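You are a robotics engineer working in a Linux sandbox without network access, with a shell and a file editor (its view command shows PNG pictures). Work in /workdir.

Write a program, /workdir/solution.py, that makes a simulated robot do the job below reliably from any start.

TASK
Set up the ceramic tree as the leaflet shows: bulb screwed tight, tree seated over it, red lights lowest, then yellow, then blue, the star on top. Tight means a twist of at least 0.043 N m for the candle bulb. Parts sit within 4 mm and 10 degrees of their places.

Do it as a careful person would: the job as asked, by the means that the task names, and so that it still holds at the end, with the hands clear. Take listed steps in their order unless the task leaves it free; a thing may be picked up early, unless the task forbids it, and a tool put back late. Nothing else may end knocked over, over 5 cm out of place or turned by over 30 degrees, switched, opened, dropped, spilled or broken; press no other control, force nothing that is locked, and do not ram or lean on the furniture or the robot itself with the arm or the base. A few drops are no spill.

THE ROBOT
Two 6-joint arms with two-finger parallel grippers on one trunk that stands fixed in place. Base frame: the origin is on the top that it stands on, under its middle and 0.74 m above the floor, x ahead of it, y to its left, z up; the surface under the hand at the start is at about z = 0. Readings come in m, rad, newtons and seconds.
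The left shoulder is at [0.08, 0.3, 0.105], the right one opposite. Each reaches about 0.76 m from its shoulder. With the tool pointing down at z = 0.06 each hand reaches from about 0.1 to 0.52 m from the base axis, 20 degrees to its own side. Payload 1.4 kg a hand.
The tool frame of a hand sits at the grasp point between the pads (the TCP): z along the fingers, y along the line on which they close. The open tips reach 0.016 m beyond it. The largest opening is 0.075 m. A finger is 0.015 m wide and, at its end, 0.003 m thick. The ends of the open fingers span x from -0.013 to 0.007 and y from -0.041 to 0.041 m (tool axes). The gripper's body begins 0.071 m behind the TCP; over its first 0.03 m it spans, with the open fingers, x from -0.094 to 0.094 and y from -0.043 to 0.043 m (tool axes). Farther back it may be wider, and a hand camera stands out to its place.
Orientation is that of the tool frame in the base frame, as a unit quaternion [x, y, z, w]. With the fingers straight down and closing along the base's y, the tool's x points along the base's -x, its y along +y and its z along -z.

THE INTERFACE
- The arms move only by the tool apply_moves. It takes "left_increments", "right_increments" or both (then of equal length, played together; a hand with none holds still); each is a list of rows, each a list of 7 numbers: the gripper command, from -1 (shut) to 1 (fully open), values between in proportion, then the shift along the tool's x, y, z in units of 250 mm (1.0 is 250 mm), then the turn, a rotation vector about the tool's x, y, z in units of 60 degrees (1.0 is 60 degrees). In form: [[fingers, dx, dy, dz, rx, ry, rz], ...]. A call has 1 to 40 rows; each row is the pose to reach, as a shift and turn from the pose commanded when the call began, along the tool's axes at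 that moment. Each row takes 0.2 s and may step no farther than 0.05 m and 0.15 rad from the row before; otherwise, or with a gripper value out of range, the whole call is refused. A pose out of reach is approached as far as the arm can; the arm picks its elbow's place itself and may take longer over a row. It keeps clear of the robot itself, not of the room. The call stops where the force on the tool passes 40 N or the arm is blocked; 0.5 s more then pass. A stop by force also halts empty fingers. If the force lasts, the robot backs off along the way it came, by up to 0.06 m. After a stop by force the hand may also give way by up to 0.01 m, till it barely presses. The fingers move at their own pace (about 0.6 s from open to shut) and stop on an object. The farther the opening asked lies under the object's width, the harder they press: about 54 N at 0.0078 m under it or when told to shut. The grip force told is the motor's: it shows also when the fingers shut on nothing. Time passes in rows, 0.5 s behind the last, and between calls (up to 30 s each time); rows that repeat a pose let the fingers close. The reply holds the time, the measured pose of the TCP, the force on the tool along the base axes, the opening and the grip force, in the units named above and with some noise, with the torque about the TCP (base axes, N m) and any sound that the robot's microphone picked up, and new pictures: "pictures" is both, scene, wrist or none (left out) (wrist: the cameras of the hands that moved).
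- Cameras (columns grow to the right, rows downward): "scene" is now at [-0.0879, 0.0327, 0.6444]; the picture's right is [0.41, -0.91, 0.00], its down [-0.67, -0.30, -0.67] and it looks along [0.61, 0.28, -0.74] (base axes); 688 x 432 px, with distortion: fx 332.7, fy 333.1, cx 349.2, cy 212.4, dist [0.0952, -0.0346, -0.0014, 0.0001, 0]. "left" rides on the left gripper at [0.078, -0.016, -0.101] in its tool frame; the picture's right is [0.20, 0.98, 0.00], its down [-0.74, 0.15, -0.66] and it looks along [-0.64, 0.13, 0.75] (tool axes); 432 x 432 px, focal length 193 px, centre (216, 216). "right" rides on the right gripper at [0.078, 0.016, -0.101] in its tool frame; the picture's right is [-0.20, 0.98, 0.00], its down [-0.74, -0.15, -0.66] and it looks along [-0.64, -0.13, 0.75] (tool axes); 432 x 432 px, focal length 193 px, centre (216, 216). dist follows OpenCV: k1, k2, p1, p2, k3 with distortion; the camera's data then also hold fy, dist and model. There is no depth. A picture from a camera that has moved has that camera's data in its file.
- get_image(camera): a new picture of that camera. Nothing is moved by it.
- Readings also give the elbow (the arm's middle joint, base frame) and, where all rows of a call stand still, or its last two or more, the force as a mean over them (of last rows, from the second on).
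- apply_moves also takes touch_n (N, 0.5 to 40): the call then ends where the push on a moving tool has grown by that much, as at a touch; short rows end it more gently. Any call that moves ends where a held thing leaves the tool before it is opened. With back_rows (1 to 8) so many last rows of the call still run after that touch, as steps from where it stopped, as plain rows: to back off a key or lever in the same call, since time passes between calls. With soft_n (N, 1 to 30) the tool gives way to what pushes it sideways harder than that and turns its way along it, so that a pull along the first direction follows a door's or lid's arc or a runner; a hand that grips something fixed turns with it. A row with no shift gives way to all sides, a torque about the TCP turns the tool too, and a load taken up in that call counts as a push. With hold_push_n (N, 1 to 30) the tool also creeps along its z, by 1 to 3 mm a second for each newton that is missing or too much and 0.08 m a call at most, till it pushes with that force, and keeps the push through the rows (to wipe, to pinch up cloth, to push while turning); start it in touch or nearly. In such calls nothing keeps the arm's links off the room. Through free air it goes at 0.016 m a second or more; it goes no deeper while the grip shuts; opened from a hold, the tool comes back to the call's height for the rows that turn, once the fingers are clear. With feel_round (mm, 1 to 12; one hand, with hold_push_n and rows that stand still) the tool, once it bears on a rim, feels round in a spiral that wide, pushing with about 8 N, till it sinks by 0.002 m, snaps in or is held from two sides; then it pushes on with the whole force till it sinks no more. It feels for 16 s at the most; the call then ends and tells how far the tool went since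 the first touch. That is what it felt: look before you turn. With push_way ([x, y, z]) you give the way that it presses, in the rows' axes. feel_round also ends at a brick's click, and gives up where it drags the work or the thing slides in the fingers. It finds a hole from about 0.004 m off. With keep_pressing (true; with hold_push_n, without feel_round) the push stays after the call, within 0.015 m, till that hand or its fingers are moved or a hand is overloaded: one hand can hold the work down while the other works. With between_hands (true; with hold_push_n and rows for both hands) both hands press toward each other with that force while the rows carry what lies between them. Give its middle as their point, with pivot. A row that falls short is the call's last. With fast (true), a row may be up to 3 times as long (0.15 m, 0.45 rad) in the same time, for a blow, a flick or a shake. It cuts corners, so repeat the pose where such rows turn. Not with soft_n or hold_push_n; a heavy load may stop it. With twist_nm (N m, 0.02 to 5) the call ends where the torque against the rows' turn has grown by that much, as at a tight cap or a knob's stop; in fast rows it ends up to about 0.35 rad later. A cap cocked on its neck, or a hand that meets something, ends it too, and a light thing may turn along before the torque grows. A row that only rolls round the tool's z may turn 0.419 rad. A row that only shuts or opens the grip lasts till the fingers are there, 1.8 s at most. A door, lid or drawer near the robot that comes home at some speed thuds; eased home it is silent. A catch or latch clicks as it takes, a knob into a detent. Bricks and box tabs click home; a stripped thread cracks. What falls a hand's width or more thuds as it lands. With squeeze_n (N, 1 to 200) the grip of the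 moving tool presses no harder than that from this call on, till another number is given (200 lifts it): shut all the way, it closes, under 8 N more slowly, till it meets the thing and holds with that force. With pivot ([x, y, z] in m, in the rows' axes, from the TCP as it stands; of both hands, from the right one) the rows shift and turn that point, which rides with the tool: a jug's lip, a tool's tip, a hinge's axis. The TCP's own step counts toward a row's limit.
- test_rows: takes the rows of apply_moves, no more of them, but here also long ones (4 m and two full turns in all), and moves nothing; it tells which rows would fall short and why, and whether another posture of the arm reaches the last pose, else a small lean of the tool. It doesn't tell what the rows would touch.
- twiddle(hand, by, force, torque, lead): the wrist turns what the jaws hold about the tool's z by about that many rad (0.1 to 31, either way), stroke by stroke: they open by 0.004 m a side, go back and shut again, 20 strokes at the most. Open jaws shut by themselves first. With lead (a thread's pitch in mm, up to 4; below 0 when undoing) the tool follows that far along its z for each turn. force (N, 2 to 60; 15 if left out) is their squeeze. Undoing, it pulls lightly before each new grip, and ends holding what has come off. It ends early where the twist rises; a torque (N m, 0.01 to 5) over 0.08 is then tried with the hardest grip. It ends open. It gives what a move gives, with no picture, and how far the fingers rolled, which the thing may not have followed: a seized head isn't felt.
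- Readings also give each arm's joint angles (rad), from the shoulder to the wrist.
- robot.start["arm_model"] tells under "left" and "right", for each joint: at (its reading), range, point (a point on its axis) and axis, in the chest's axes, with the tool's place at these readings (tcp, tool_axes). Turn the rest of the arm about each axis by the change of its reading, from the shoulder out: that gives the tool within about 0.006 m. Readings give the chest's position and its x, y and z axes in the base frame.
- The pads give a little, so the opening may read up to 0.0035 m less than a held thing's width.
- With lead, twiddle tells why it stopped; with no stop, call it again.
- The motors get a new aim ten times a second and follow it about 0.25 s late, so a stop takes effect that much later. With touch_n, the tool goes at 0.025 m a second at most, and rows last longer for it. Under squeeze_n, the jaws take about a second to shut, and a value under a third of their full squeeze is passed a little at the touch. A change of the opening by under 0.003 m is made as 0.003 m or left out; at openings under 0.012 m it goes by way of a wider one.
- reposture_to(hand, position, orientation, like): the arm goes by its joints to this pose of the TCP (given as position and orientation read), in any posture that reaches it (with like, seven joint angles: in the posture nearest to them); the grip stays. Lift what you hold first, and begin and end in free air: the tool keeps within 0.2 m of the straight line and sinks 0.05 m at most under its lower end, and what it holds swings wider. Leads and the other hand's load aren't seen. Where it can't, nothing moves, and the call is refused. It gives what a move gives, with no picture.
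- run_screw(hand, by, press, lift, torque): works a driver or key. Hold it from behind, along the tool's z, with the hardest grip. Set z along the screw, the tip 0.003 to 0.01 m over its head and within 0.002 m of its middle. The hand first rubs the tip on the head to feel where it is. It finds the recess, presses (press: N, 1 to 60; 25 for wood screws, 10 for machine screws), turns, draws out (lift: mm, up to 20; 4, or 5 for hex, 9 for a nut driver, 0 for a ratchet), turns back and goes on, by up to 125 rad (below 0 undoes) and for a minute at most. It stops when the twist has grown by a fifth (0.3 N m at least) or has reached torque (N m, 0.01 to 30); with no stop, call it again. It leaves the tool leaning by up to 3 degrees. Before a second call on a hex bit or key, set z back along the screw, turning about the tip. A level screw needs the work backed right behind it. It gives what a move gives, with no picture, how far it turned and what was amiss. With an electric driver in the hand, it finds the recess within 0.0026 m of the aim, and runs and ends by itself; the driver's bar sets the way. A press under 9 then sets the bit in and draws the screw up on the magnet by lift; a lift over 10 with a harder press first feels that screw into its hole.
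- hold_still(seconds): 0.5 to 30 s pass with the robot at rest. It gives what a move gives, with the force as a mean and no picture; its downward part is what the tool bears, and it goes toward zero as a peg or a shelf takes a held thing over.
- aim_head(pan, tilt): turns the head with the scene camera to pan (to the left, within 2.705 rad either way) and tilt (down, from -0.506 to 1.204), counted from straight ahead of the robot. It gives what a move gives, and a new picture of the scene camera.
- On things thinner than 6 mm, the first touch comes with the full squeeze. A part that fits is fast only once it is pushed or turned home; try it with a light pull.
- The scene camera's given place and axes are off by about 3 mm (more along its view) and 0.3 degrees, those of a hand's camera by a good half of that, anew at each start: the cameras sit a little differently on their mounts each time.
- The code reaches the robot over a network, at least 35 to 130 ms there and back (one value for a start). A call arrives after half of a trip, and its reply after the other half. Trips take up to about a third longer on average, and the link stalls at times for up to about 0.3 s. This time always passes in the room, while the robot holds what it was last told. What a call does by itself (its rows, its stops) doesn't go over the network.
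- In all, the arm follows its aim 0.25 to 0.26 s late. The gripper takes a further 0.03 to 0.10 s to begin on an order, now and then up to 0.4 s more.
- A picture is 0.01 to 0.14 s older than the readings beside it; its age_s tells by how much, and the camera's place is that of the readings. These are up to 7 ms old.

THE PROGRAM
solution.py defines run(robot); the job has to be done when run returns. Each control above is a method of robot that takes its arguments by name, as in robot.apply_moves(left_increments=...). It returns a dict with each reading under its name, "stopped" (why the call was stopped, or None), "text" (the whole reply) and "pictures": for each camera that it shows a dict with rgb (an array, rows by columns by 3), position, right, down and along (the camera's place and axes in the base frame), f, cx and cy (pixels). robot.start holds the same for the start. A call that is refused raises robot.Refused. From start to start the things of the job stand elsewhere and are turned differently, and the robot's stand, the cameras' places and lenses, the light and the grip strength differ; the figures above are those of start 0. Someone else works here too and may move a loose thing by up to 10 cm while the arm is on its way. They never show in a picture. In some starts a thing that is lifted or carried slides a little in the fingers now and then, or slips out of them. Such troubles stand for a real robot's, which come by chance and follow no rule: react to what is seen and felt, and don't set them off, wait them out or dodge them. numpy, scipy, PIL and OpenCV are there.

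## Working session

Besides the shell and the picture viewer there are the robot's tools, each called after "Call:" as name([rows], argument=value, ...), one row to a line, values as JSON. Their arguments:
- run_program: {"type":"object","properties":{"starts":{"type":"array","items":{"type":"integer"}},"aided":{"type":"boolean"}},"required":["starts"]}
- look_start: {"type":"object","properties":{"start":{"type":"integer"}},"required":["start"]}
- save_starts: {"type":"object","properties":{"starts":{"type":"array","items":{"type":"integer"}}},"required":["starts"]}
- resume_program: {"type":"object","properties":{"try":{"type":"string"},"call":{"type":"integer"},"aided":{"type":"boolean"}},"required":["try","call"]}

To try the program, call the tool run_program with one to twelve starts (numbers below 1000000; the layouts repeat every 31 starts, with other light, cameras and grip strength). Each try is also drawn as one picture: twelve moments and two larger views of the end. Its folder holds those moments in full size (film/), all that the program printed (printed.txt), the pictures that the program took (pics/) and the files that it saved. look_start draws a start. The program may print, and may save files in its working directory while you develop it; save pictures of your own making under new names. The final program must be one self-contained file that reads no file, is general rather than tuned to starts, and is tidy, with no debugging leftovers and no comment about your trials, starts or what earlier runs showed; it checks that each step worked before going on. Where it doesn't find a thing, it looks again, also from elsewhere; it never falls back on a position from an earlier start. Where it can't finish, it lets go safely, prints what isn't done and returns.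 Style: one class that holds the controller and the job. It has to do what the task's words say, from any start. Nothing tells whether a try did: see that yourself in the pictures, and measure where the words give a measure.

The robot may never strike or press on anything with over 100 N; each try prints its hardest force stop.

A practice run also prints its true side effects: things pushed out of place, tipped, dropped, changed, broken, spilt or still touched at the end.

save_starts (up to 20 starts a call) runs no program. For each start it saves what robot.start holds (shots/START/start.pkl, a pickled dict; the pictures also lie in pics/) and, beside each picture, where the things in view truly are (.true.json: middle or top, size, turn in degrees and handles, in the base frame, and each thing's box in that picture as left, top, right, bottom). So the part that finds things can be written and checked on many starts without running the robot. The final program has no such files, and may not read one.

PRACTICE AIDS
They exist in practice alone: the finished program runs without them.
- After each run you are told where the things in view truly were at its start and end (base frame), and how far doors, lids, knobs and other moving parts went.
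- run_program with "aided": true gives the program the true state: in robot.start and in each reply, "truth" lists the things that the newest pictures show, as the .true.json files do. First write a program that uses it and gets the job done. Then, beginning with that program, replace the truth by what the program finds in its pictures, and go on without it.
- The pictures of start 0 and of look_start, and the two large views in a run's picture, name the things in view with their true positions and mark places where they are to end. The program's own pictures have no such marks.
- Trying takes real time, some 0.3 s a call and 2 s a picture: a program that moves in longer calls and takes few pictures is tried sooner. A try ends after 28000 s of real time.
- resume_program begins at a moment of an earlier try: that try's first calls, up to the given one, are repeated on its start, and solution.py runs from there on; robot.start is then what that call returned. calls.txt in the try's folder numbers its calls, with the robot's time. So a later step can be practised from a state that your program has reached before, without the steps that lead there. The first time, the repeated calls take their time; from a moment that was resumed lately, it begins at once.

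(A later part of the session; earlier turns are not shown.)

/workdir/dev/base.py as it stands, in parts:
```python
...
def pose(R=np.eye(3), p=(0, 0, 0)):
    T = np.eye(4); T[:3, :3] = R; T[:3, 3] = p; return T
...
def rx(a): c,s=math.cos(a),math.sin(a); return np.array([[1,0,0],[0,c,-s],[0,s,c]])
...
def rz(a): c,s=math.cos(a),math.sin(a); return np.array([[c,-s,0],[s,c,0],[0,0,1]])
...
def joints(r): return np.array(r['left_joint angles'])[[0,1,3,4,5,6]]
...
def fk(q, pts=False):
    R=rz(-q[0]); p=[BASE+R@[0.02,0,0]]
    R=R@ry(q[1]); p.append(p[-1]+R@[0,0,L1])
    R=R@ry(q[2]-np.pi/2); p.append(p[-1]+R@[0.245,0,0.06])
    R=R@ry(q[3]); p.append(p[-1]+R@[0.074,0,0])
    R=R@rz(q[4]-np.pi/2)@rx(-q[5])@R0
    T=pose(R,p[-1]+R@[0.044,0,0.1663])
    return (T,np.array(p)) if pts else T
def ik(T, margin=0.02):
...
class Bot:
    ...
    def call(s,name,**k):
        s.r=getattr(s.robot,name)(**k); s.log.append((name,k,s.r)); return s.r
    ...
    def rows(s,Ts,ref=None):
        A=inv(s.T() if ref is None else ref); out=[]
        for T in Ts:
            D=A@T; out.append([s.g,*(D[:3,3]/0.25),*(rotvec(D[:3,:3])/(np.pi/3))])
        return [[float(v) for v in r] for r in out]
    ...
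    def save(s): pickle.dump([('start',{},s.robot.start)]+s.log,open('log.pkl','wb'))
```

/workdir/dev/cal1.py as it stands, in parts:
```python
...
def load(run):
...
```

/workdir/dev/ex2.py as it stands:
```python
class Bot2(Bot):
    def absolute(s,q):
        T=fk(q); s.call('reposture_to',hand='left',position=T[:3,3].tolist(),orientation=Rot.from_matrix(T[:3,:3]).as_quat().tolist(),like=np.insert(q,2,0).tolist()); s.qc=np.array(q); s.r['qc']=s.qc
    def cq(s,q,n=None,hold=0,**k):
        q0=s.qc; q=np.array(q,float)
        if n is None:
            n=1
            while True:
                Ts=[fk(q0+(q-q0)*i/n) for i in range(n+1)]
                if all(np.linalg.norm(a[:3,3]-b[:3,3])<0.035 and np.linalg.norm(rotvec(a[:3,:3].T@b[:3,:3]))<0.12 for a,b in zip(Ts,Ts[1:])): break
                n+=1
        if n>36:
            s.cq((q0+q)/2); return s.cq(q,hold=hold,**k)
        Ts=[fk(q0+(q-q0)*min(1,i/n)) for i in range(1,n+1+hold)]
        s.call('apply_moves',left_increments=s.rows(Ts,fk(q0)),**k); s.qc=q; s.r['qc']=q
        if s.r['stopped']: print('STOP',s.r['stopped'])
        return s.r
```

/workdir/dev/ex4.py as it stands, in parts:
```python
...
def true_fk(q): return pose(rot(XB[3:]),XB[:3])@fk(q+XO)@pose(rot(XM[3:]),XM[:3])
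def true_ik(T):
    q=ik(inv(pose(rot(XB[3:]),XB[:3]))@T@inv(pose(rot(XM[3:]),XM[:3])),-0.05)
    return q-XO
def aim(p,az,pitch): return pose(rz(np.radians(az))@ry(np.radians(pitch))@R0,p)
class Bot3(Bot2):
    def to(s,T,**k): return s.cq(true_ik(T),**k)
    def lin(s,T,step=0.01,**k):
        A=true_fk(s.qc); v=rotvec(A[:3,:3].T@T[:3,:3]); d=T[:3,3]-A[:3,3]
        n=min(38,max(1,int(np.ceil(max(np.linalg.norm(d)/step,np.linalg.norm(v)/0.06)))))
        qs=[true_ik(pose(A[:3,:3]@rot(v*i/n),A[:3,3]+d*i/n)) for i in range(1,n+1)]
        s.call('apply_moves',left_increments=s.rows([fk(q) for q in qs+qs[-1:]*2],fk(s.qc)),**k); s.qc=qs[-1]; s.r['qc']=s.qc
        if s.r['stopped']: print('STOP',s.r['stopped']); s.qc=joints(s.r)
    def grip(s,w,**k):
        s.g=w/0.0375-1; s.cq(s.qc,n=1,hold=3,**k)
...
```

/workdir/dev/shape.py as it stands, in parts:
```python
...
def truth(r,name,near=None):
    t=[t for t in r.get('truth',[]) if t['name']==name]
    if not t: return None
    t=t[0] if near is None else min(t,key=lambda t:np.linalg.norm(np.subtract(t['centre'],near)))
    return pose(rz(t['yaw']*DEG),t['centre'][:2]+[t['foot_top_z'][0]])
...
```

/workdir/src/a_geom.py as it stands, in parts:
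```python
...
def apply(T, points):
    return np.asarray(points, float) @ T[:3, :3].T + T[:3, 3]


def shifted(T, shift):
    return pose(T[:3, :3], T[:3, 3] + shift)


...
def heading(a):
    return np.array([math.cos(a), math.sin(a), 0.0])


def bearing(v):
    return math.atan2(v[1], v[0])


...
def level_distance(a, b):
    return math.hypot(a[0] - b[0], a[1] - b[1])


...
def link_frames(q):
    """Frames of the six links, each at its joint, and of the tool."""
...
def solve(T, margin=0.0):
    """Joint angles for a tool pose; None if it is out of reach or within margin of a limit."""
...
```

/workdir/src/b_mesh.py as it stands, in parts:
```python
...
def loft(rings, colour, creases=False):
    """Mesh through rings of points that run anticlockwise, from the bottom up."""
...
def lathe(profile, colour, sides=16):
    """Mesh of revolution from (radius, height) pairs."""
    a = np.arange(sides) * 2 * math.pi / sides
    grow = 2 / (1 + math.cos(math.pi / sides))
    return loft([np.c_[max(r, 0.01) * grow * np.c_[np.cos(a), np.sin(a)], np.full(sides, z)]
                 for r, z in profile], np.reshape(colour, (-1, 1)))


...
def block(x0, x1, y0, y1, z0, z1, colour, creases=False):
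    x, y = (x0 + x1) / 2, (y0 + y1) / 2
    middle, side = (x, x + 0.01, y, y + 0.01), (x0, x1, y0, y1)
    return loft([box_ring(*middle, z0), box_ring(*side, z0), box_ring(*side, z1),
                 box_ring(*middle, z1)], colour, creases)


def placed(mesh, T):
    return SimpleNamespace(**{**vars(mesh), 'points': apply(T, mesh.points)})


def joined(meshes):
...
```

Call:
resume_program(try="009_start8", call=138, aided=true)

```text
start 8: the program ran to its end; ended at 517 s after 83 calls; force stops 0; side effects: none; picture: runs/011_start8/film.png
truly, at the start (base frame, m): tree foot middle [0.563, -0.011, 0.027], turned -172.0 degrees; glazed tree middle [0.762, 0.0, 0.094], turned -173.0 degrees; peg light middle [0.419, 0.097, 0.022], turned -180.0 degrees; peg light middle [0.379, 0.056, 0.022], turned -180.0 degrees; peg light middle [0.339, 0.016, 0.022], turned -180.0 degrees; peg light middle [0.299, 0.096, 0.022], turned -180.0 degrees; peg light middle [0.419, 0.017, 0.022], turned -180.0 degrees; peg light middle [0.379, 0.096, 0.022], turned -180.0 degrees; peg light middle [0.339, 0.056, 0.022], turned -180.0 degrees; peg light middle [0.299, 0.016, 0.022], turned -180.0 degrees; peg light middle [0.419, 0.057, 0.022], turned -180.0 degrees; peg light middle [0.379, 0.016, 0.022], turned -180.0 degrees; peg light middle [0.339, 0.096, 0.022], turned -180.0 degrees; peg light middle [0.299, 0.056, 0.022], turned -180.0 degrees; tree star middle [0.254, 0.021, 0.035], turned -180.0 degrees; candle bulb middle [0.254, 0.086, 0.029], turned -180.0 degrees
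truly, at the end (base frame, m): tree foot middle [0.453, 0.19, 0.027], turned -140.0 degrees; glazed tree middle [0.453, 0.19, 0.122], turned -138.0 degrees; peg light middle [0.419, 0.097, 0.022], turned -180.0 degrees; peg light middle [0.379, 0.057, 0.022], turned -180.0 degrees; peg light middle [0.339, 0.016, 0.022], turned -180.0 degrees; peg light middle [0.299, 0.096, 0.022], turned -180.0 degrees; peg light middle [0.419, 0.017, 0.022], turned -180.0 degrees; peg light middle [0.379, 0.097, 0.022], turned -180.0 degrees; peg light middle [0.339, 0.056, 0.022], turned -180.0 degrees; peg light middle [0.299, 0.016, 0.022], turned -180.0 degrees; peg light middle [0.419, 0.057, 0.022], turned -180.0 degrees; peg light middle [0.379, 0.017, 0.022], turned -180.0 degrees; peg light middle [0.339, 0.096, 0.022], turned -180.0 degrees; peg light middle [0.299, 0.056, 0.022], turned -180.0 degrees; tree star middle [0.254, 0.021, 0.035], turned -180.0 degrees; tree leaflet middle [0.516, -0.256, 0.133], turned 174.0 degrees
 -0.25, -0.07] 0.0234 58.4 ([0.49, 0.185, 0.122], 170.0, 1) []
43 turn [0.4835 0.1792 0.2041] [-2.3, 1.1, -2.2] [-0.23, 0.03, -0.2] 0.0231 57.7 ([0.483, 0.182, 0.123], -147.0, 1) []
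46 open [0.4834 0.1801 0.2029] [-1.2, 0.8, -0.8] [0.01, -0.02, 0.0] 0.0451 0.0 ([0.482, 0.182, 0.122], -146.0, 0) []
51 lift [0.4792 0.1787 0.2062] [-0.3, 0.7, -5.8] [-0.07, -0.34, 0.02] 0.0231 58.4 ([0.479, 0.181, 0.123], -147.0, 1) []
52 turn [0.4796 0.1902 0.2081] [-1.9, -0.9, -5.6] [0.07, -0.1, 0.16] 0.0234 57.4 ([0.477, 0.189, 0.125], 171.0, 3) []
55 open [0.4785 0.1842 0.2044] [-0.5, -0.3, -0.2] [0.05, 0.0, -0.01] 0.0451 0.1 ([0.475, 0.185, 0.122], 171.0, 0) []
60 lift [0.4771 0.188  0.2072] [0.0, -1.6, -6.9] [-0.13, -0.3, -0.08] 0.0231 58.4 ([0.475, 0.187, 0.123], 172.0, 1) []
61 turn [0.4678 0.1814 0.2075] [-0.7, 1.8, -4.2] [-0.07, -0.01, -0.2] 0.0234 58.3 ([0.467, 0.185, 0.124], -141.0, 3) []
64 open [0.4716 0.1852 0.2046] [0.4, -0.8, 0.3] [0.0, 0.01, 0.03] 0.0451 0.1 ([0.468, 0.189, 0.122], -141.0, 0) []
69 lift [0.4729 0.1887 0.1988] [0.1, 0.7, -6.5] [-0.06, -0.28, 0.03] 0.0227 58.2 ([0.467, 0.187, 0.123], -142.0, 1) []
70 turn [0.467  0.1873 0.2022] [0.2, -0.4, -3.2] [0.05, -0.01, 0.3] 0.021 58.0 ([0.459, 0.198, 0.126], 179.0, 6) []
73 open [0.4664 0.1832 0.2008] [0.0, -0.4, -0.3] [-0.03, -0.02, 0.0] 0.0451 0.0 ([0.46, 0.188, 0.122], 180.0, 0) []
78 lift [0.4638 0.1842 0.1984] [-0.9, 0.4, -6.6] [-0.13, -0.26, -0.05] 0.0234 58.1 ([0.46, 0.191, 0.123], 180.0, 1) []
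79 turn [0.4594 0.1891 0.2003] [-1.5, 2.6, -5.0] [-0.09, -0.09, -0.29] 0.0227 57.9 ([0.453, 0.189, 0.126], -138.0, 1) []
82 open [0.4597 0.1912 0.1965] [-0.7, 1.4, -1.3] [0.01, -0.02, -0.02] 0.0448 0.1 ([0.453, 0.19, 0.122], -138.0, 0) []
(0, 0, 25, 12, -90, -36.0, [0.518, 0.169, 0.122], 0, [0.518, 0.169, 0.122])
(0, 0, 25, 36, 90, 62.0, [0.516, 0.166, 0.122], 0, [0.516, 0.166, 0.122])
(0, 0.012, 25, 16, -90, -37.0, [0.507, 0.177, 0.122], 0, [0.506, 0.177, 0.122])
(0, 0.012, 25, 16, 90, 35.0, [0.499, 0.175, 0.122], 0, [0.499, 0.175, 0.122])
(0.015, 0, 25, 16, -90, -46.0, [0.493, 0.184, 0.123], 2, [0.49, 0.183, 0.122])
(0.015, 0, 25, 16, 90, 45.0, [0.483, 0.182, 0.123], 1, [0.482, 0.182, 0.122])
(0.025, 0, 25, 16, -90, -43.0, [0.477, 0.189, 0.125], 3, [0.475, 0.185, 0.122])
(0.025, 0, 25, 16, 90, 48.0, [0.467, 0.185, 0.124], 3, [0.468, 0.189, 0.122])
(0.02, 0.01, 40, 16, -90, -39.0, [0.459, 0.198, 0.126], 6, [0.46, 0.188, 0.122])
(0.02, 0.01, 40, 16, 90, 42.0, [0.453, 0.189, 0.126], 1, [0.453, 0.19, 0.122])
```

```bash
cd /workdir; cat > dev/ex9r.py <<'E'
def tr(b,name): return [t for t in b.r['truth'] if t['name']==name][0]
def near(b,name):
    T=true_fk(joints(b.r)); return min([t for t in b.r['truth'] if t['name']==name],key=lambda t:np.linalg.norm(t['centre']-T[:3,3]))
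def run(robot):
    np.set_printoptions(precision=4,suppress=True,linewidth=150)
    b=Bot3(robot); b.g=0.0; res=[]
    b.absolute(ik(aim([0.38,0.19,0.2],-20,50)))
    F=np.array([0.519,0.159,0.028]); name='peg light'
    for p,(R,z,ph),az,offs in (([0.379,0.057],(0.075,0.025,-169-45),-30,[(0,0),(2,0),(0,2),(-3,0),(0,-3),(4,0),(0,4),(0,0)]),([0.339,0.056],(0.06,0.069,-169+90),45,[(0,0),(2,0),(0,-3),(0,0)]),([0.339,0.096],(0.045,0.113,-169+45),20,[(0,0),(-2,0),(0,3),(0,0)])):
        p=np.array(p+[0.035]); b.g=-0.3
        b.to(aim(p+[0,0,0.12],-40,55)); b.lin(aim(p,-40,55),pictures='wrist'); b.grip(0,squeeze_n=20,pictures='wrist')
        b.lin(aim(p+[0,0,0.03],-40,55),step=0.003,pictures='wrist'); b.lin(aim(p+[0,0,0.15],-40,55),pictures='wrist')
        c=F+rz(np.radians(ph))[:,0]*R+[0,0,z]; p=c+[0,0,0.034]
        b.to(aim(p+[0,0,0.05]+(c-F)*[.3,.3,0],az,55),pictures='wrist')
        for o in offs:
            g=c+[o[0]/1000,o[1]/1000,0.017+0.005]
            for i in range(4):
                b.lin(aim(p,az,55),pictures='wrist'); e=g-near(b,name)['centre']; p+=e*0.7
            h=near(b,name)
            b.lin(aim(p-[0,0,0.021],az,55),step=0.002,pictures='wrist'); t=near(b,name)
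            res.append((len(b.log),((h['centre']-c)*1000).round(1),h['tilt'],((t['centre']-c)*1000).round(1),t['tilt'],b.r['left_contact_force']))
            if o is not offs[-1] or len(res) in(1,9,13): b.lin(aim(p,az,55),step=0.003)
        b.cq(joints(b.r)); b.grip(0.02,pictures='wrist'); b.lin(aim(p,az,55)@pose(p=[0,0,-0.02]),step=0.004,pictures='wrist'); t=near(b,name); res.append(('free',((t['centre']-c)*1000).round(1),t['tilt'],t['foot_top_z']))
        b.lin(aim(p,az,55)@pose(p=[0,0,-0.1]),pictures='wrist')
    name='glazed tree'; F=np.array([0.519,0.159,0]); a0,a1=25,-65
    for lift,deep,pi,n in ((0,0,25,2),(0,0,25,5),(0.012,-0.003,25,3),(0.012,0,25,3)):
        p=F+[0,0,0.204]; b.g=0.2
        A=lambda az,dz=0:aim(p+[0,0,dz],az,pi)@pose(p=[0,0,deep])
        b.lin(A(a0,0.06)@pose(p=[0,0,-0.04]));b.lin(A(a0,0.05))
        b.lin(A(a0)); b.grip(0,squeeze_n=200,pictures='wrist'); t0=tr(b,name)
        if lift: b.lin(A(a0,lift))
        for part in np.linspace(a0,a1,n*36+1)[1:].reshape(n,-1):
            qs=[true_ik(A(az,lift)) for az in part]
            b.call('apply_moves',left_increments=b.rows([fk(q) for q in qs],fk(b.qc))); b.qc=qs[-1]
        if lift: b.lin(A(a1))
        b.cq(joints(b.r)); b.grip(0.045,pictures='both'); t2=tr(b,name)
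        res.append((lift,deep,pi,n,a1-a0,(t2['yaw']-t0['yaw']+180)%360-180,t2['centre']))
        b.lin(A(a1,0.05)); F=np.array(t2['centre'])*[1,1,0]; a0,a1=a1,a0
    for r in res: print(*r)
    b.save()
E
cat dev/base.py dev/ex2.py dev/ex4.py dev/ex9r.py > solution.py
```

```text
(no output)
```

Call:
resume_program(try="009_start8", call=138, aided=true)

```text
start 8: the program crashed; ended at 478 s after 63 calls; force stops 0; side effects: ct light6 is still touched; picture: runs/012_start8/film.png
truly, at the start (base frame, m): tree foot middle [0.563, -0.011, 0.027], turned -172.0 degrees; glazed tree middle [0.762, 0.0, 0.094], turned -173.0 degrees; peg light middle [0.419, 0.097, 0.022], turned -180.0 degrees; peg light middle [0.379, 0.056, 0.022], turned -180.0 degrees; peg light middle [0.339, 0.016, 0.022], turned -180.0 degrees; peg light middle [0.299, 0.096, 0.022], turned -180.0 degrees; peg light middle [0.419, 0.017, 0.022], turned -180.0 degrees; peg light middle [0.379, 0.096, 0.022], turned -180.0 degrees; peg light middle [0.339, 0.056, 0.022], turned -180.0 degrees; peg light middle [0.299, 0.016, 0.022], turned -180.0 degrees; peg light middle [0.419, 0.057, 0.022], turned -180.0 degrees; peg light middle [0.379, 0.016, 0.022], turned -180.0 degrees; peg light middle [0.339, 0.096, 0.022], turned -180.0 degrees; peg light middle [0.299, 0.056, 0.022], turned -180.0 degrees; tree star middle [0.254, 0.021, 0.035], turned -180.0 degrees; candle bulb middle [0.254, 0.086, 0.029], turned -180.0 degrees
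truly, at the end (base frame, m): tree foot middle [0.519, 0.159, 0.027], turned -169.0 degrees; glazed tree middle [0.519, 0.159, 0.122], turned -169.0 degrees; peg light middle [0.418, 0.097, 0.022], turned -180.0 degrees; peg light middle [0.46, 0.198, 0.06], turned -167.0 degrees; peg light middle [0.339, 0.016, 0.022], turned -180.0 degrees; peg light middle [0.298, 0.096, 0.022], turned -180.0 degrees; peg light middle [0.419, 0.017, 0.022], turned -180.0 degrees; peg light middle [0.378, 0.096, 0.022], turned -180.0 degrees; peg light middle [0.338, 0.058, 0.172], turned -180.0 degrees; peg light middle [0.299, 0.016, 0.022], turned -180.0 degrees; peg light middle [0.418, 0.057, 0.022], turned -180.0 degrees; peg light middle [0.379, 0.016, 0.022], turned -180.0 degrees; peg light middle [0.338, 0.096, 0.022], turned -180.0 degrees; peg light middle [0.298, 0.056, 0.022], turned -180.0 degrees; tree star middle [0.254, 0.021, 0.035], turned -180.0 degrees; peg light board middle [0.333, 0.056, 0.008], turned -180.0 degrees
Traceback (most recent call last):
  File "solution.py", line 146, in run
    b.to(aim(p+[0,0,0.05]+(c-F)*[.3,.3,0],az,55),pictures='wrist')
    ~~~~^^^^^^^^^^^^^^^^^^^^^^^^^^^^^^^^^^^^^^^^^^^^^^^^^^^^^^^^^^
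  File "solution.py", line 120, in to
    def to(s,T,**k): return s.cq(true_ik(T),**k)
                                 ~~~~~~~^^^
  File "solution.py", line 117, in true_ik
    return q-XO
           ~^~~
TypeError: unsupported operand type(s) for -: 'NoneType' and 'float'
```

```bash
cd /workdir; sed -i 's/(0.06,0.069,-169+90),45,/(0.06,0.069,-169+90),20,/; s/(0.045,0.113,-169+45),20,/(0.045,0.113,-169+45),0,/; s/b.to(aim(p+\[0,0,0.05\]+(c-F)/b.to(aim(p+[-0.03,0,0.02]+(c-F)/' dev/ex9r.py; cat dev/base.py dev/ex2.py dev/ex4.py dev/ex9r.py > solution.py; cat >> solution.py <<'E'
E
python - <<'E'
exec(open('/workdir/solution.py').read())
F=np.array([0.519,0.159,0.028])
for (R,z,ph),az in (((0.06,0.069,-169+90),20),((0.045,0.113,-169+45),0)):
    c=F+rz(np.radians(ph))[:,0]*R+[0,0,z]; p=c+[0,0,0.034]
    print(true_ik(aim(p+[-0.03,0,0.02]+(c-F)*[.3,.3,0],az,55)),true_ik(aim(p,az,55)))
E
```

```text
[0.5615551  0.61286654 0.95204986 1.12471306 2.04431423 0.83000586] [0.49942909 0.6566869  0.96708091 1.03936908 2.01881337 0.76746636]
[0.52079102 0.28059187 1.2802988  0.9892747  1.86313517 0.46038569] [0.45201194 0.37831196 1.23447684 0.92241685 1.82679309 0.40010369]
```

Call:
resume_program(try="009_start8", call=138, aided=true)

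```text
start 8: the program ran to its end; ended at 744 s after 168 calls; force stops 0; side effects: none; picture: runs/013_start8/film.png
truly, at the start (base frame, m): tree foot middle [0.563, -0.011, 0.027], turned -172.0 degrees; glazed tree middle [0.762, 0.0, 0.094], turned -173.0 degrees; peg light middle [0.419, 0.097, 0.022], turned -180.0 degrees; peg light middle [0.379, 0.056, 0.022], turned -180.0 degrees; peg light middle [0.339, 0.016, 0.022], turned -180.0 degrees; peg light middle [0.299, 0.096, 0.022], turned -180.0 degrees; peg light middle [0.419, 0.017, 0.022], turned -180.0 degrees; peg light middle [0.379, 0.096, 0.022], turned -180.0 degrees; peg light middle [0.339, 0.056, 0.022], turned -180.0 degrees; peg light middle [0.299, 0.016, 0.022], turned -180.0 degrees; peg light middle [0.419, 0.057, 0.022], turned -180.0 degrees; peg light middle [0.379, 0.016, 0.022], turned -180.0 degrees; peg light middle [0.339, 0.096, 0.022], turned -180.0 degrees; peg light middle [0.299, 0.056, 0.022], turned -180.0 degrees; tree star middle [0.254, 0.021, 0.035], turned -180.0 degrees; candle bulb middle [0.254, 0.086, 0.029], turned -180.0 degrees
truly, at the end (base frame, m): tree foot middle [0.518, 0.177, 0.027], turned -170.0 degrees; glazed tree middle [0.518, 0.177, 0.122], turned -168.0 degrees; peg light middle [0.418, 0.097, 0.022], turned -180.0 degrees; peg light middle [0.455, 0.217, 0.056], turned -163.0 degrees; peg light middle [0.338, 0.016, 0.022], turned -180.0 degrees; peg light middle [0.298, 0.096, 0.022], turned -180.0 degrees; peg light middle [0.418, 0.017, 0.022], turned -180.0 degrees; peg light middle [0.378, 0.096, 0.022], turned -180.0 degrees; peg light middle [0.531, 0.118, 0.101], turned -113.0 degrees; peg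 light middle [0.298, 0.016, 0.022], turned -180.0 degrees; peg light middle [0.418, 0.057, 0.022], turned -180.0 degrees; peg light middle [0.378, 0.016, 0.022], turned -180.0 degrees; peg light middle [0.494, 0.139, 0.144], turned -141.0 degrees; peg light middle [0.298, 0.056, 0.022], turned -180.0 degrees; tree star middle [0.253, 0.021, 0.035], turned -180.0 degrees; tree leaflet middle [0.516, -0.256, 0.133], turned 174.0 degrees
12 [ 1.2  0.1 22. ] 0 [0.2 0.1 3. ] 1 [0.1, 0.6, 1.1]
18 [ 2.2 -0.9 22. ] 1 [ 3.2 -0.9 12. ] 6 [1.4, 0.0, 5.0]
24 [ 0.2  2.1 22. ] 7 [1.2 0.1 6. ] 6 [0.7, -0.1, 1.3]
30 [-1.8  1.1 23. ] 7 [ 1.2  0.1 10. ] 6 [0.8, 0.6, 0.8]
36 [-0.8 -3.9 22. ] 7 [ 3.2 -3.9 12. ] 17 [0.4, 0.5, 4.0]
42 [ 3.2  0.1 23. ] 18 [ 4.2 -1.9  9. ] 18 [-2.3, 0.9, 4.5]
48 [ 0.2  4.1 23. ] 18 [-1.8  7.1  5. ] 19 [0.2, 0.3, 2.2]
54 [ 0.2  1.1 24. ] 19 [ 4.2 -1.9  7. ] 18 [0.4, -0.4, 2.1]
free [0.2 1.1 3. ] 0 [0.04, 0.073]
69 [ 0.6 -0.1 22. ] 1 [ 0.6 -0.1  4. ] 1 [1.8, -2.1, 1.8]
74 [ 1.6 -0.1 21. ] 1 [ 1.6 -0.1 13. ] 1 [-1.5, 0.9, 4.0]
80 [ 1.6 -2.1 25. ] 1 [-0.4 -0.1  4. ] 1 [1.3, -0.8, 2.6]
86 [-1.4 -2.1 22. ] 2 [ 0.6 -0.1  4. ] 1 [3.2, -1.7, 2.5]
free [-0.4 -0.1  4. ] 0 [0.085, 0.118]
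102 [ 0.2  0.3 22. ] 1 [0.2 0.3 3. ] 2 [0.7, -1.1, 2.8]
107 [-1.8  1.3 21. ] 2 [-0.8  0.3  4. ] 1 [1.8, -0.8, 0.8]
113 [ 0.2  1.3 22. ] 1 [0.2 0.3 3. ] 1 [1.2, -1.1, 2.9]
119 [ 0.2  1.3 22. ] 1 [0.2 0.3 3. ] 1 [1.8, -1.2, 2.3]
free [0.2 0.3 3. ] 0 [0.128, 0.161]
0 0 25 2 -90 -52.0 [0.519, 0.168, 0.122]
0 0 25 5 90 48.0 [0.525, 0.162, 0.122]
0.012 -0.003 25 3 -90 -55.0 [0.524, 0.181, 0.122]
0.012 0 25 3 90 60.0 [0.518, 0.177, 0.122]
```

```bash
cd /workdir; cat > /tmp/a.py <<'E'
exec(open('/workdir/dev/shape.py').read())
for s in range(31):
    if s==26: continue
    t=json.load(open(f'shots/{s}/pics/000_scene.true.json')); t=[v for v in t.values() if isinstance(v,list) and v and isinstance(v[0],dict)][0]; r={'truth':t}
    T=truth(r,'glazed tree'); F=truth(r,'tree foot'); best=[]
    for R,z,ph in ((75,20,45),(60,63,0),(45,106,45),(0,174,0)):
        b=(0,0)
        for j in range(4):
            c=apply(T,(heading((ph+90*j)*DEG)*R+UP*z)*MM); az=bearing(c-ARM_BASE)
            for pi in range(-10,50,2):
                A=aim(c-heading(az)*0.007,az,pi*DEG)
                if apply(A,[0.092,0,-0.09])[2]<0.008: continue
                q=solve(A,-0.1)
                if q is not None: b=max(b,(round(q[2],2),pi))
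        best.append(b)
    print(s,'tree',T[:2,3],'r %.3f rr %.3f'%(level_distance(T[:3,3],ARM_BASE),level_distance(T[:3,3],ARM_BASE*[1,-1,1])),'foot r %.3f'%level_distance(F[:3,3],ARM_BASE),*[f'{a}@{b}' for a,b in best])
E
python /tmp/a.py
```

```text
0 tree [0.78 0.11] r 0.747 rr 0.833 foot r 0.575 0@0 1.14@22 1.34@-2 0.99@-10
1 tree [0.76 0.05] r 0.740 rr 0.777 foot r 0.572 0.33@42 1.22@22 1.37@-2 1.06@-10
2 tree [0.79 0.08] r 0.764 rr 0.822 foot r 0.590 0@0 1.0@22 1.14@-2 0.77@-10
3 tree [0.78 0.1 ] r 0.745 rr 0.822 foot r 0.567 0@0 1.17@22 1.32@-2 1.0@-10
4 tree [0.77 0.04] r 0.754 rr 0.788 foot r 0.582 0@0 1.01@22 1.32@-2 0.91@-10
5 tree [0.77 0.03] r 0.756 rr 0.783 foot r 0.556 0@0 1.08@22 1.22@-2 0.88@-10
6 tree [0.76 0.06] r 0.741 rr 0.786 foot r 0.592 0.41@42 1.2@22 1.37@-2 1.05@-10
7 tree [ 0.75 -0.02] r 0.765 rr 0.746 foot r 0.593 0@0 0.79@22 1.24@-2 0.76@-10
8 tree [0.76 0.  ] r 0.763 rr 0.763 foot r 0.591 0@0 0.92@22 1.24@-2 0.79@-10
9 tree [ 0.78 -0.01] r 0.781 rr 0.774 foot r 0.566 0@0 0.65@22 1.1@-2 0.41@-10
10 tree [ 0.76 -0.  ] r 0.763 rr 0.762 foot r 0.598 0@0 0.97@22 1.22@-2 0.79@-10
11 tree [0.76 0.08] r 0.732 rr 0.792 foot r 0.565 0.84@42 1.15@22 1.48@-2 1.13@-10
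12 tree [ 0.78 -0.01] r 0.780 rr 0.776 foot r 0.589 0@0 0.5@22 1.11@-2 0.44@-10
13 tree [ 0.78 -0.02] r 0.785 rr 0.768 foot r 0.578 0@0 0.63@22 1.04@-2 0@0
14 tree [ 0.76 -0.03] r 0.772 rr 0.746 foot r 0.565 0@0 0.87@22 1.14@-2 0.64@-10
15 tree [0.77 0.08] r 0.739 rr 0.802 foot r 0.595 0.55@42 1.21@22 1.39@-2 1.06@-10
16 tree [0.75 0.09] r 0.722 rr 0.791 foot r 0.567 0.78@42 1.35@22 1.49@-2 1.21@-10
17 tree [0.77 0.03] r 0.756 rr 0.779 foot r 0.597 0@0 0.95@22 1.31@-2 0.88@-10
18 tree [0.75 0.12] r 0.716 rr 0.812 foot r 0.575 0.85@42 1.39@22 1.53@-2 1.26@-10
19 tree [0.76 0.02] r 0.756 rr 0.775 foot r 0.597 0@0 1.05@22 1.27@-2 0.88@-10
20 tree [0.75 0.1 ] r 0.722 rr 0.799 foot r 0.594 0.85@42 1.34@22 1.51@-2 1.22@-10
21 tree [ 0.77 -0.04] r 0.786 rr 0.757 foot r 0.583 0@0 0.54@22 1.05@-2 0@0
22 tree [ 0.78 -0.06] r 0.802 rr 0.759 foot r 0.571 0@0 0@0 0.86@-2 0@0
23 tree [0.77 0.05] r 0.747 rr 0.789 foot r 0.579 0@0 1.15@22 1.33@-2 0.99@-10
24 tree [ 0.77 -0.  ] r 0.769 rr 0.769 foot r 0.591 0@0 0.74@22 1.21@-2 0.69@-10
25 tree [ 0.75 -0.05] r 0.774 rr 0.734 foot r 0.590 0@0 0.84@22 1.13@-2 0.6@-10
27 tree [0.76 0.08] r 0.738 rr 0.799 foot r 0.596 0@0 1.23@22 1.36@-2 1.07@-10
28 tree [0.76 0.09] r 0.732 rr 0.804 foot r 0.589 0.84@42 1.13@22 1.48@-2 1.13@-10
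29 tree [0.76 0.1 ] r 0.725 rr 0.801 foot r 0.580 0.82@42 1.31@22 1.49@-2 1.19@-10
30 tree [ 0.74 -0.02] r 0.751 rr 0.734 foot r 0.577 0.41@42 1.06@22 1.34@-2 0.95@-10
```

```bash
cd /workdir; cat > src/c_shapes.py <<'E'


# Rim radius and height, top radius and height, depth and rise of the notches between the lobes,
# height and lean of the snow patches.
TIERS = ((72.9, 3.9, 35.7, 49.9, 6.3, -1.1, 6.6, 3.2), (57.8, 48, 26.7, 94, 3.4, 3, 6.6, 2.9),
         (43.1, 90.8, 11, 136.8, 4.7, 6, 5.8, 2.9), (29.8, 129, 11.5, 156.1, 8.5, 12.5, 4, 2.7))
NECK_TOP = 188.8
CUP_DEPTH = 12.7
# Distance from the axis, height of a seated light's tip, and angle of the first of the four cups.
CUP_RINGS = {RED: (75, 12, 45), YELLOW: (60, 57, 0), BLUE: (45, 100, 45)}
CUPS = {colour: [pose(p=(heading((first + 90 * i) * DEG) * r + UP * z) * MM) for i in range(4)]
        for colour, (r, z, first) in CUP_RINGS.items()}
STAR_SEAT = pose(p=UP * 0.177)
TREE_SEAT = pose(p=UP * 0.028)
BULB_SEAT = pose(p=UP * 0.042)
BULB_THREAD = 0.006
BOARD_TOP = 16
BOARD_HOLES = {RED: [(-85, -40), (-45, 0), (-5, 40), (35, -40)],
               YELLOW: [(-85, 40), (-45, -40), (-5, 0), (35, 40)],
               BLUE: [(-85, 0), (-45, 40), (-5, -40), (35, 0)],
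               WHITE: [(80, -30)], ORANGE: [(80, 35)]}
STEM = [(0, 0.3), (0.8, 0.3), (2, 2), (2.3, 10.4)]


def tier_mesh(index):
    radius, z, top_radius, top, notch, rise, patch, lean = TIERS[index]
    steps = np.array([-0.5, -0.177, 0, 0.177])
    a = (np.arange(16)[:, None] + steps + index / 2).ravel() * math.pi / 8
    dip = np.tile(1 - np.cos(steps * math.pi), 16)
    rim, low = radius - notch * dip, z + rise * dip
    colour = np.full((3, 64), GREEN)
    colour[1] = np.tile([GREEN, WHITE, WHITE, GREEN], 16)
    rings = (radius / 2, z + 5), (rim, low), (rim - lean, low + patch), (top_radius, top)
    return loft([np.c_[r * np.cos(a), r * np.sin(a), h + 0 * a] for r, h in rings], colour)


def holed(wall, top, sides):
    """A green post with the hole for a stem in its top."""
    return lathe(wall + [(3.9, top), (2.4, top - 1.6), (2.4, top - 10), (0, top - 10)],
                 [GREEN] * (len(wall) + 1) + [HOLE] * 2, sides)


def tree_mesh():
    cup = holed([(0, -6), (2.2, -6), (7.55, 0.6), (7.55, 10.7), (6.2, CUP_DEPTH)], CUP_DEPTH, 12)
    neck = holed([(11.45, 154), (11.4, NECK_TOP - 0.7), (10.7, NECK_TOP)], NECK_TOP, 24)
    return joined([tier_mesh(i) for i in range(4)] + [neck]
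                  + [placed(cup, T) for ring in CUPS.values() for T in ring])


def foot_mesh():
    dome = lathe([(0, 6.4), (68.2, 6.4), (64.2, 16.4), (54.1, 25.6), (38.3, 29.4), (0, 29.4)],
                 WHITE, 40)
    socket = lathe([(11.6, 39.9), (10.6, 40), (10.6, 54.4), (6.1, 54.4), (6.1, 44), (0, 44)],
                   [WHITE] + [DARK] * 4, 24)
    return joined([dome, block(-21.3, 21.3, -21.3, 21.3, 29.4, 39.8, WHITE, True), socket])


def board_mesh():
    hole = lathe([(3.8, BOARD_TOP + 0.1), (2.8, BOARD_TOP + 0.1), (0, BOARD_TOP + 0.1)],
                 [WOOD, HOLE], 10)
    return joined([block(-105, 105, -60, 60, 0, BOARD_TOP, WOOD)]
                  + [placed(hole, pose(p=(x * MM, y * MM, 0)))
                     for colour in (RED, YELLOW, BLUE, ORANGE) for x, y in BOARD_HOLES[colour]])


def light_mesh(colour):
    return lathe(STEM + [(4.7, 10.9), (5.4, 12.8), (5.9, 19.4), (5.7, 22.5), (3.9, 28.9),
                         (0, 35.6)], colour, 12)


def bulb_mesh():
    return lathe([(0, 0.7), (2, 0.7), (4.9, 3), (4.9, 13.2), (7.2, 13.5), (10.7, 20.1), (11, 26),
                  (10.7, 34), (8, 44.2), (2.1, 51.2), (0, 51.2)], [BRASS] * 3 + [WHITE] * 7)


def star_mesh():
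    a = np.arange(10) * math.pi / 5 + math.pi / 2
    corners = np.tile([21.2, 10.3], 5)[:, None] * np.c_[np.cos(a), np.sin(a)]
    plate = loft([np.c_[corners * size, np.full(10, y)]
                  for size, y in ((0.001, -3.8), (1, -3.4), (1, 3.4), (0.001, 3.8))], ORANGE)
    stem = lathe(STEM + [(5.8, 11.2), (5.9, 13.6), (5, 20.5), (2.5, 28)], ORANGE, 12)
    return joined([placed(plate, pose(rx(math.pi / 2), UP * 0.0375)), stem])


def finger_mesh(opening):
    y = opening / 2 / MM
    rings = np.array([[[back, y + inner, z], [5.8, y + inner, z], [5.8, y + outer, z],
                       [0.6 * back, y + 0.7 * outer + 0.3 * inner, z]]
                      for z, inner, outer, back in ((-49, 3.2, 23.06, -63.1),
                                                    (-11.4, 0.7, 7.45, -29), (15, 0, 2.66, -6.3))])
    rings = np.concatenate([rings, 0.01 * rings[-1:] + 0.99 * rings[-1].mean(0)])
    return joined([loft(rings, DARK), loft(rings[:, ::-1] * [1, -1, 1], DARK)])


def hand_mesh(opening):
    y = opening / 2 / MM
    return joined([finger_mesh(opening), block(-80, 8, y + 3, y + 26, -80, -45, DARK),
                   block(-80, 8, -y - 26, -y - 3, -80, -45, DARK),
                   block(-94, 14, -40, 40, -170, -68, DARK)])


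def arm_mesh(q):
    """The links and the hand camera, generously sized, to tell what they hide."""
    frames = link_frames(q)
    return joined([placed(block(-45, 45, -50, 50, -120, 310, DARK), frames[1]),
                   placed(block(-45, 285, -42, 42, 0, 100, DARK), frames[2]),
                   placed(block(-35, 120, -42, 42, -42, 75, DARK), frames[3]),
                   placed(block(0, 95, -32, 5, -135, -85, DARK), frames[6])])


MESHES = {'tree': tree_mesh(), 'foot': foot_mesh(), 'board': board_mesh(),
          WHITE: bulb_mesh(), ORANGE: star_mesh(), **{c: light_mesh(c) for c in CUPS}}

# What the hand keeps clear of: upright pillars, each as x, y, top and radius.
PILLARS = {
    'tree': [(0, 0, z, r) for z, r in ((10, 73), (20, 65), (30, 57), (54, 58), (64, 52), (96, 44),
                                       (108, 36), (136, 30), (146, 23), (156, 15), (189, 11.5))]
    + [(*(T[:3, 3] / MM + UP * 10.5), 7.6) for ring in CUPS.values() for T in ring],
    'foot': [(0, 0, 17, 68), (0, 0, 29, 56), (0, 0, 40, 28), (0, 0, 54, 10.6)],
    'board': [(x, y, BOARD_TOP, 38) for x in (-78, -26, 26, 78) for y in (-31, 31)],
    WHITE: [(0, 0, 42, 11), (0, 0, 51, 6)],
    ORANGE: [(x, 0, 58 if x == 0 else 45, 4) for x in (-17, -9, 0, 9, 17)],
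    **{colour: [(0, 0, 34, 5.9)] for colour in CUPS}}


def hand_balls(opening):
    """Balls, each as x, y, z and radius in the tool's frame, that fill the hand and the wrist."""
    balls = []
    for z in (13.5, 8, 2, -5, -13, -22, -33, -46, -62):
        r = np.interp(z, (-49, -11.4, 15), (12, 3.7, 1.4))
        back = np.interp(z, (-71, -11.4, 15), (-85, -29, -6.3))
        balls += [(x, side * (opening / 2 / MM + r), z, r)
                  for x in np.linspace(back + r, 7 - r, 5) for side in (-1, 1)]
    balls += [(x, y, -86, 17) for x in (-80, -54, -28, -2) for y in (-27, 0, 27)]
    balls += [(-44, 0, z, 36) for z in (-125, -166)]
    balls += [(25, -10, -118, 16), (52, -14, -115, 16), (82, -16, -108, 18)]
    return np.array(balls) * MM


def clearance(balls, pillars):
    """The least distance from the balls to the pillars and the table."""
    side = np.linalg.norm(balls[:, None, :2] - pillars[:, :2], axis=2) - pillars[:, 3]
    above = balls[:, None, 2] - pillars[:, 2]
    gap = np.where((side > 0) & (above > 0), np.hypot(side, above), np.maximum(side, above))
    return (np.minimum(gap.min(1, initial=1), balls[:, 2]) - balls[:, 3]).min()


def moved(T, balls):
    """Balls or pillars as they lie with their frame at the pose T."""
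    return np.c_[apply(T, balls[:, :3]), balls[:, 3]]
E
cat > dev/all.py <<'E'
import sys,pickle,json,os,glob,time
exec(open('/workdir/dev/shape.py').read())
for _f in sorted(glob.glob('/workdir/src/*.py')): exec(compile(open(_f).read(),_f,'exec'))
def shot(s):
    r=pickle.load(open(f'/workdir/shots/{s}/start.pkl','rb')); t=json.load(open(f'/workdir/shots/{s}/pics/000_scene.true.json'))
    r['truth']=[v for v in t.values() if isinstance(v,list) and v and isinstance(v[0],dict)][0]; return r
E
cat > /tmp/a.py <<'E'
exec(open('/workdir/dev/all.py').read())
B=hand_balls(0.019)
for r in (0.44,0.48,0.52,0.56):
    F=ARM_BASE*[1,1,0]+[r,0,0]
    def rng(z,pi,back=0):
        a=[az for az in range(-120,121,5) if solve(aim(F+UP*z,az*DEG,pi*DEG),0.15) is not None and solve(aim(F+UP*z,az*DEG,pi*DEG))[2]>0.75]
        return (a[0],a[-1],len(a)) if a else None
    print('r',r,'bulb',[(pi,rng(0.11,pi)) for pi in (45,52,58)],'star',[(pi,rng(0.275,pi)) for pi in (30,38,45)],'neck',rng(0.24,25))
    for pi in (45,55,65):
      for col in CUPS:
        row=[]
        for phi in range(0,181,15):
            W=pose(rz(np.pi+phi*DEG-bearing(CUPS[col][0][:3,3])),F+UP*0.028); P=[moved(W,np.array(PILLARS['tree'])*MM)]
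            for c in CUPS:
                for k,S in enumerate(CUPS[c]):
                    if c<=col and (c,k)!=(col,0): P.append(moved(W@S,np.array(PILLARS[c])*MM))
            P=np.vstack(P); p=(W@CUPS[col][0])[:3,3]+UP*0.029; P=P[np.linalg.norm(P[:,:2]-p[:2],axis=1)>0.002]; best=(-99,0)
            for az in range(-120,121,5):
                T=aim(p,az*DEG,pi*DEG); q=solve(shifted(T,UP*0.03),0.15)
                if q is not None and q[2]>0.75 and solve(T,0.15) is not None: best=max(best,(round(clearance(moved(T,B),P)*1000),az))
            row.append('%3d/%-4d'%best)
        print('  ',pi,col,*row)
E
python /tmp/a.py
```

```text
r 0.44 bulb [(45, (-75, 75, 31)), (52, (-75, 75, 31)), (58, (-75, 75, 31))] star [(30, (-55, 55, 23)), (38, (-50, 50, 21)), (45, (-40, 40, 17))] neck (-60, 60, 25)
   45 4   3/0      3/15     3/30     3/45     3/60     2/70    -2/65    -2/65    -4/65    -9/65    -9/60   -10/65   -13/65  
   45 5   2/0      2/15     2/30     2/45     2/60     0/65     0/15     0/30     0/45     0/60    -2/60    -4/60   -10/60  
   45 6   2/0      2/15     2/30     2/45     2/60     0/-5     0/10     0/25     0/40     0/55    -2/55    -4/55    -8/55  
   55 4   2/0      2/15     2/30     2/45     2/60     1/70    -4/65    -9/20    -9/35    -9/50   -10/55   -11/55   -16/55  
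   55 5   2/0      2/15     2/30     2/45     2/60     0/-5     0/10     0/25     0/40     0/55    -3/50    -8/50   -12/50  
   55 6   1/0      1/15     1/30     1/45     0/55     0/-5     0/10     0/25     0/40    -1/45    -2/40    -5/-5    -5/10  
   65 4  -1/0     -1/15    -1/30    -1/45    -1/60    -2/70    -9/0     -9/15    -9/30    -9/45   -11/-10  -11/5    -11/20  
   65 5  -2/70    -2/25    -2/40    -2/55    -2/60    -2/5     -2/20    -2/35    -2/40    -3/-30   -3/-15   -3/0    -99/0   
   65 6   0/0      0/15     0/30    -1/40    -1/-15   -1/0     -1/15    -1/25    -2/10   -99/0    -99/0    -99/0    -99/0   
r 0.48 bulb [(45, (-70, 70, 29)), (52, (-70, 70, 29)), (58, (-65, 65, 27))] star [(30, (-50, 50, 21)), (38, (-40, 40, 17)), (45, (-20, 20, 9))] neck (-60, 60, 25)
   45 4   3/0      3/15     3/30     3/45     3/60     1/65    -2/65    -2/55    -7/55    -9/45   -10/50   -13/50   -21/50  
   45 5   2/0      2/15     2/30     2/45     2/60     0/0      0/15     0/30     0/45    -1/50    -4/45   -10/45   -16/45  
   45 6   2/0      2/15     2/30     2/45     0/55     0/-5     0/10     0/25     0/40    -2/40    -4/40    -8/40   -11/10  
   55 4   2/0      2/15     2/30     2/45     2/60     0/65    -6/60    -9/20    -9/35   -10/40   -13/35   -20/30   -20/10  
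   55 5   2/0      2/15     2/30     2/45     2/60     0/-5     0/10     0/25    -1/35    -4/30   -11/25   -15/0    -15/15  
   55 6   1/0      1/15     1/30     1/45     0/-20    0/-5     0/10     0/25    -2/20    -7/10   -99/0    -99/0    -99/0   
   65 4  -1/0     -1/15    -1/30    -1/45    -1/60    -6/60    -9/0     -9/15   -12/5    -99/0    -99/0    -99/0    -99/0   
   65 5  -2/10    -2/25    -2/40    -2/55    -2/50    -2/5     -2/20   -99/0    -99/0    -99/0    -99/0    -99/0    -99/0   
   65 6   0/0      0/15     0/30    -1/-30   -1/-15  -99/0    -99/0    -99/0    -99/0    -99/0    -99/0    -99/0    -99/0   
r 0.52 bulb [(45, (-60, 60, 25)), (52, (-55, 55, 23)), (58, (-45, 45, 19))] star [(30, (-40, 40, 17)), (38, (-20, 20, 9)), (45, None)] neck (-55, 55, 23)
   45 4   3/0      3/15     3/30     3/45     3/60     0/60    -2/55    -6/45    -9/30   -10/35   -14/30   -22/30   -29/10  
   45 5   2/0      2/15     2/30     2/45     1/55     0/0      0/15     0/30    -1/35    -4/30   -14/25   -17/25   -20/15  
   45 6   2/0      2/15     2/30     2/45     0/-20    0/-5     0/10     0/25    -2/25    -4/20   -11/-20  -11/-5   -11/10  
   55 4   2/0      2/15     2/30     2/45     2/60    -2/55    -9/5     -9/20   -11/15   -99/0    -99/0    -99/0    -99/0   
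   55 5   2/0      2/15     2/30     2/45     0/-20    0/-5     0/10    -1/15   -99/0    -99/0    -99/0    -99/0    -99/0   
   55 6   1/0      1/15     1/30     0/-35    0/-20    0/-5   -99/0    -99/0    -99/0    -99/0    -99/0    -99/0    -99/0   
   65 4  -1/0     -1/15    -1/30    -1/45    -2/55    -9/-15  -99/0    -99/0    -99/0    -99/0    -99/0    -99/0    -99/0   
   65 5  -2/10    -2/25    -2/40    -2/35    -2/-10  -99/0    -99/0    -99/0    -99/0    -99/0    -99/0    -99/0    -99/0   
   65 6 -99/0    -99/0    -99/0    -99/0    -99/0    -99/0    -99/0    -99/0    -99/0    -99/0    -99/0    -99/0    -99/0   
r 0.56 bulb [(45, (-45, 45, 19)), (52, (-30, 30, 13)), (58, None)] star [(30, (-25, 25, 11)), (38, None), (45, None)] neck (-45, 45, 19)
   45 4   3/0      3/15     3/30     3/45     2/55    -2/45    -2/40    -9/30   -10/20   -21/5    -99/0    -99/0    -99/0   
   45 5   2/0      2/15     2/30     2/45     0/-15    0/0      0/15    -1/20    -8/5    -99/0    -99/0    -99/0    -99/0   
   45 6   2/0      2/15     2/30     0/-35    0/-20    0/-5     0/10   -99/0    -99/0    -99/0    -99/0    -99/0    -99/0   
   55 4   2/0      2/15     2/30     2/45    -2/40    -9/-10   -9/5    -99/0    -99/0    -99/0    -99/0    -99/0    -99/0   
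   55 5   2/0      2/15     2/30     0/-35    0/-20    0/-5   -99/0    -99/0    -99/0    -99/0    -99/0    -99/0    -99/0   
   55 6   1/0     -1/5    -99/0    -99/0    -99/0    -99/0    -99/0    -99/0    -99/0    -99/0    -99/0    -99/0    -99/0   
   65 4  -1/0     -1/15    -1/30    -6/30   -99/0    -99/0    -99/0    -99/0    -99/0    -99/0    -99/0    -99/0    -99/0   
   65 5 -99/0    -99/0    -99/0    -99/0    -99/0    -99/0    -99/0    -99/0    -99/0    -99/0    -99/0    -99/0    -99/0   
   65 6 -99/0    -99/0    -99/0    -99/0    -99/0    -99/0    -99/0    -99/0    -99/0    -99/0    -99/0    -99/0    -99/0   
```

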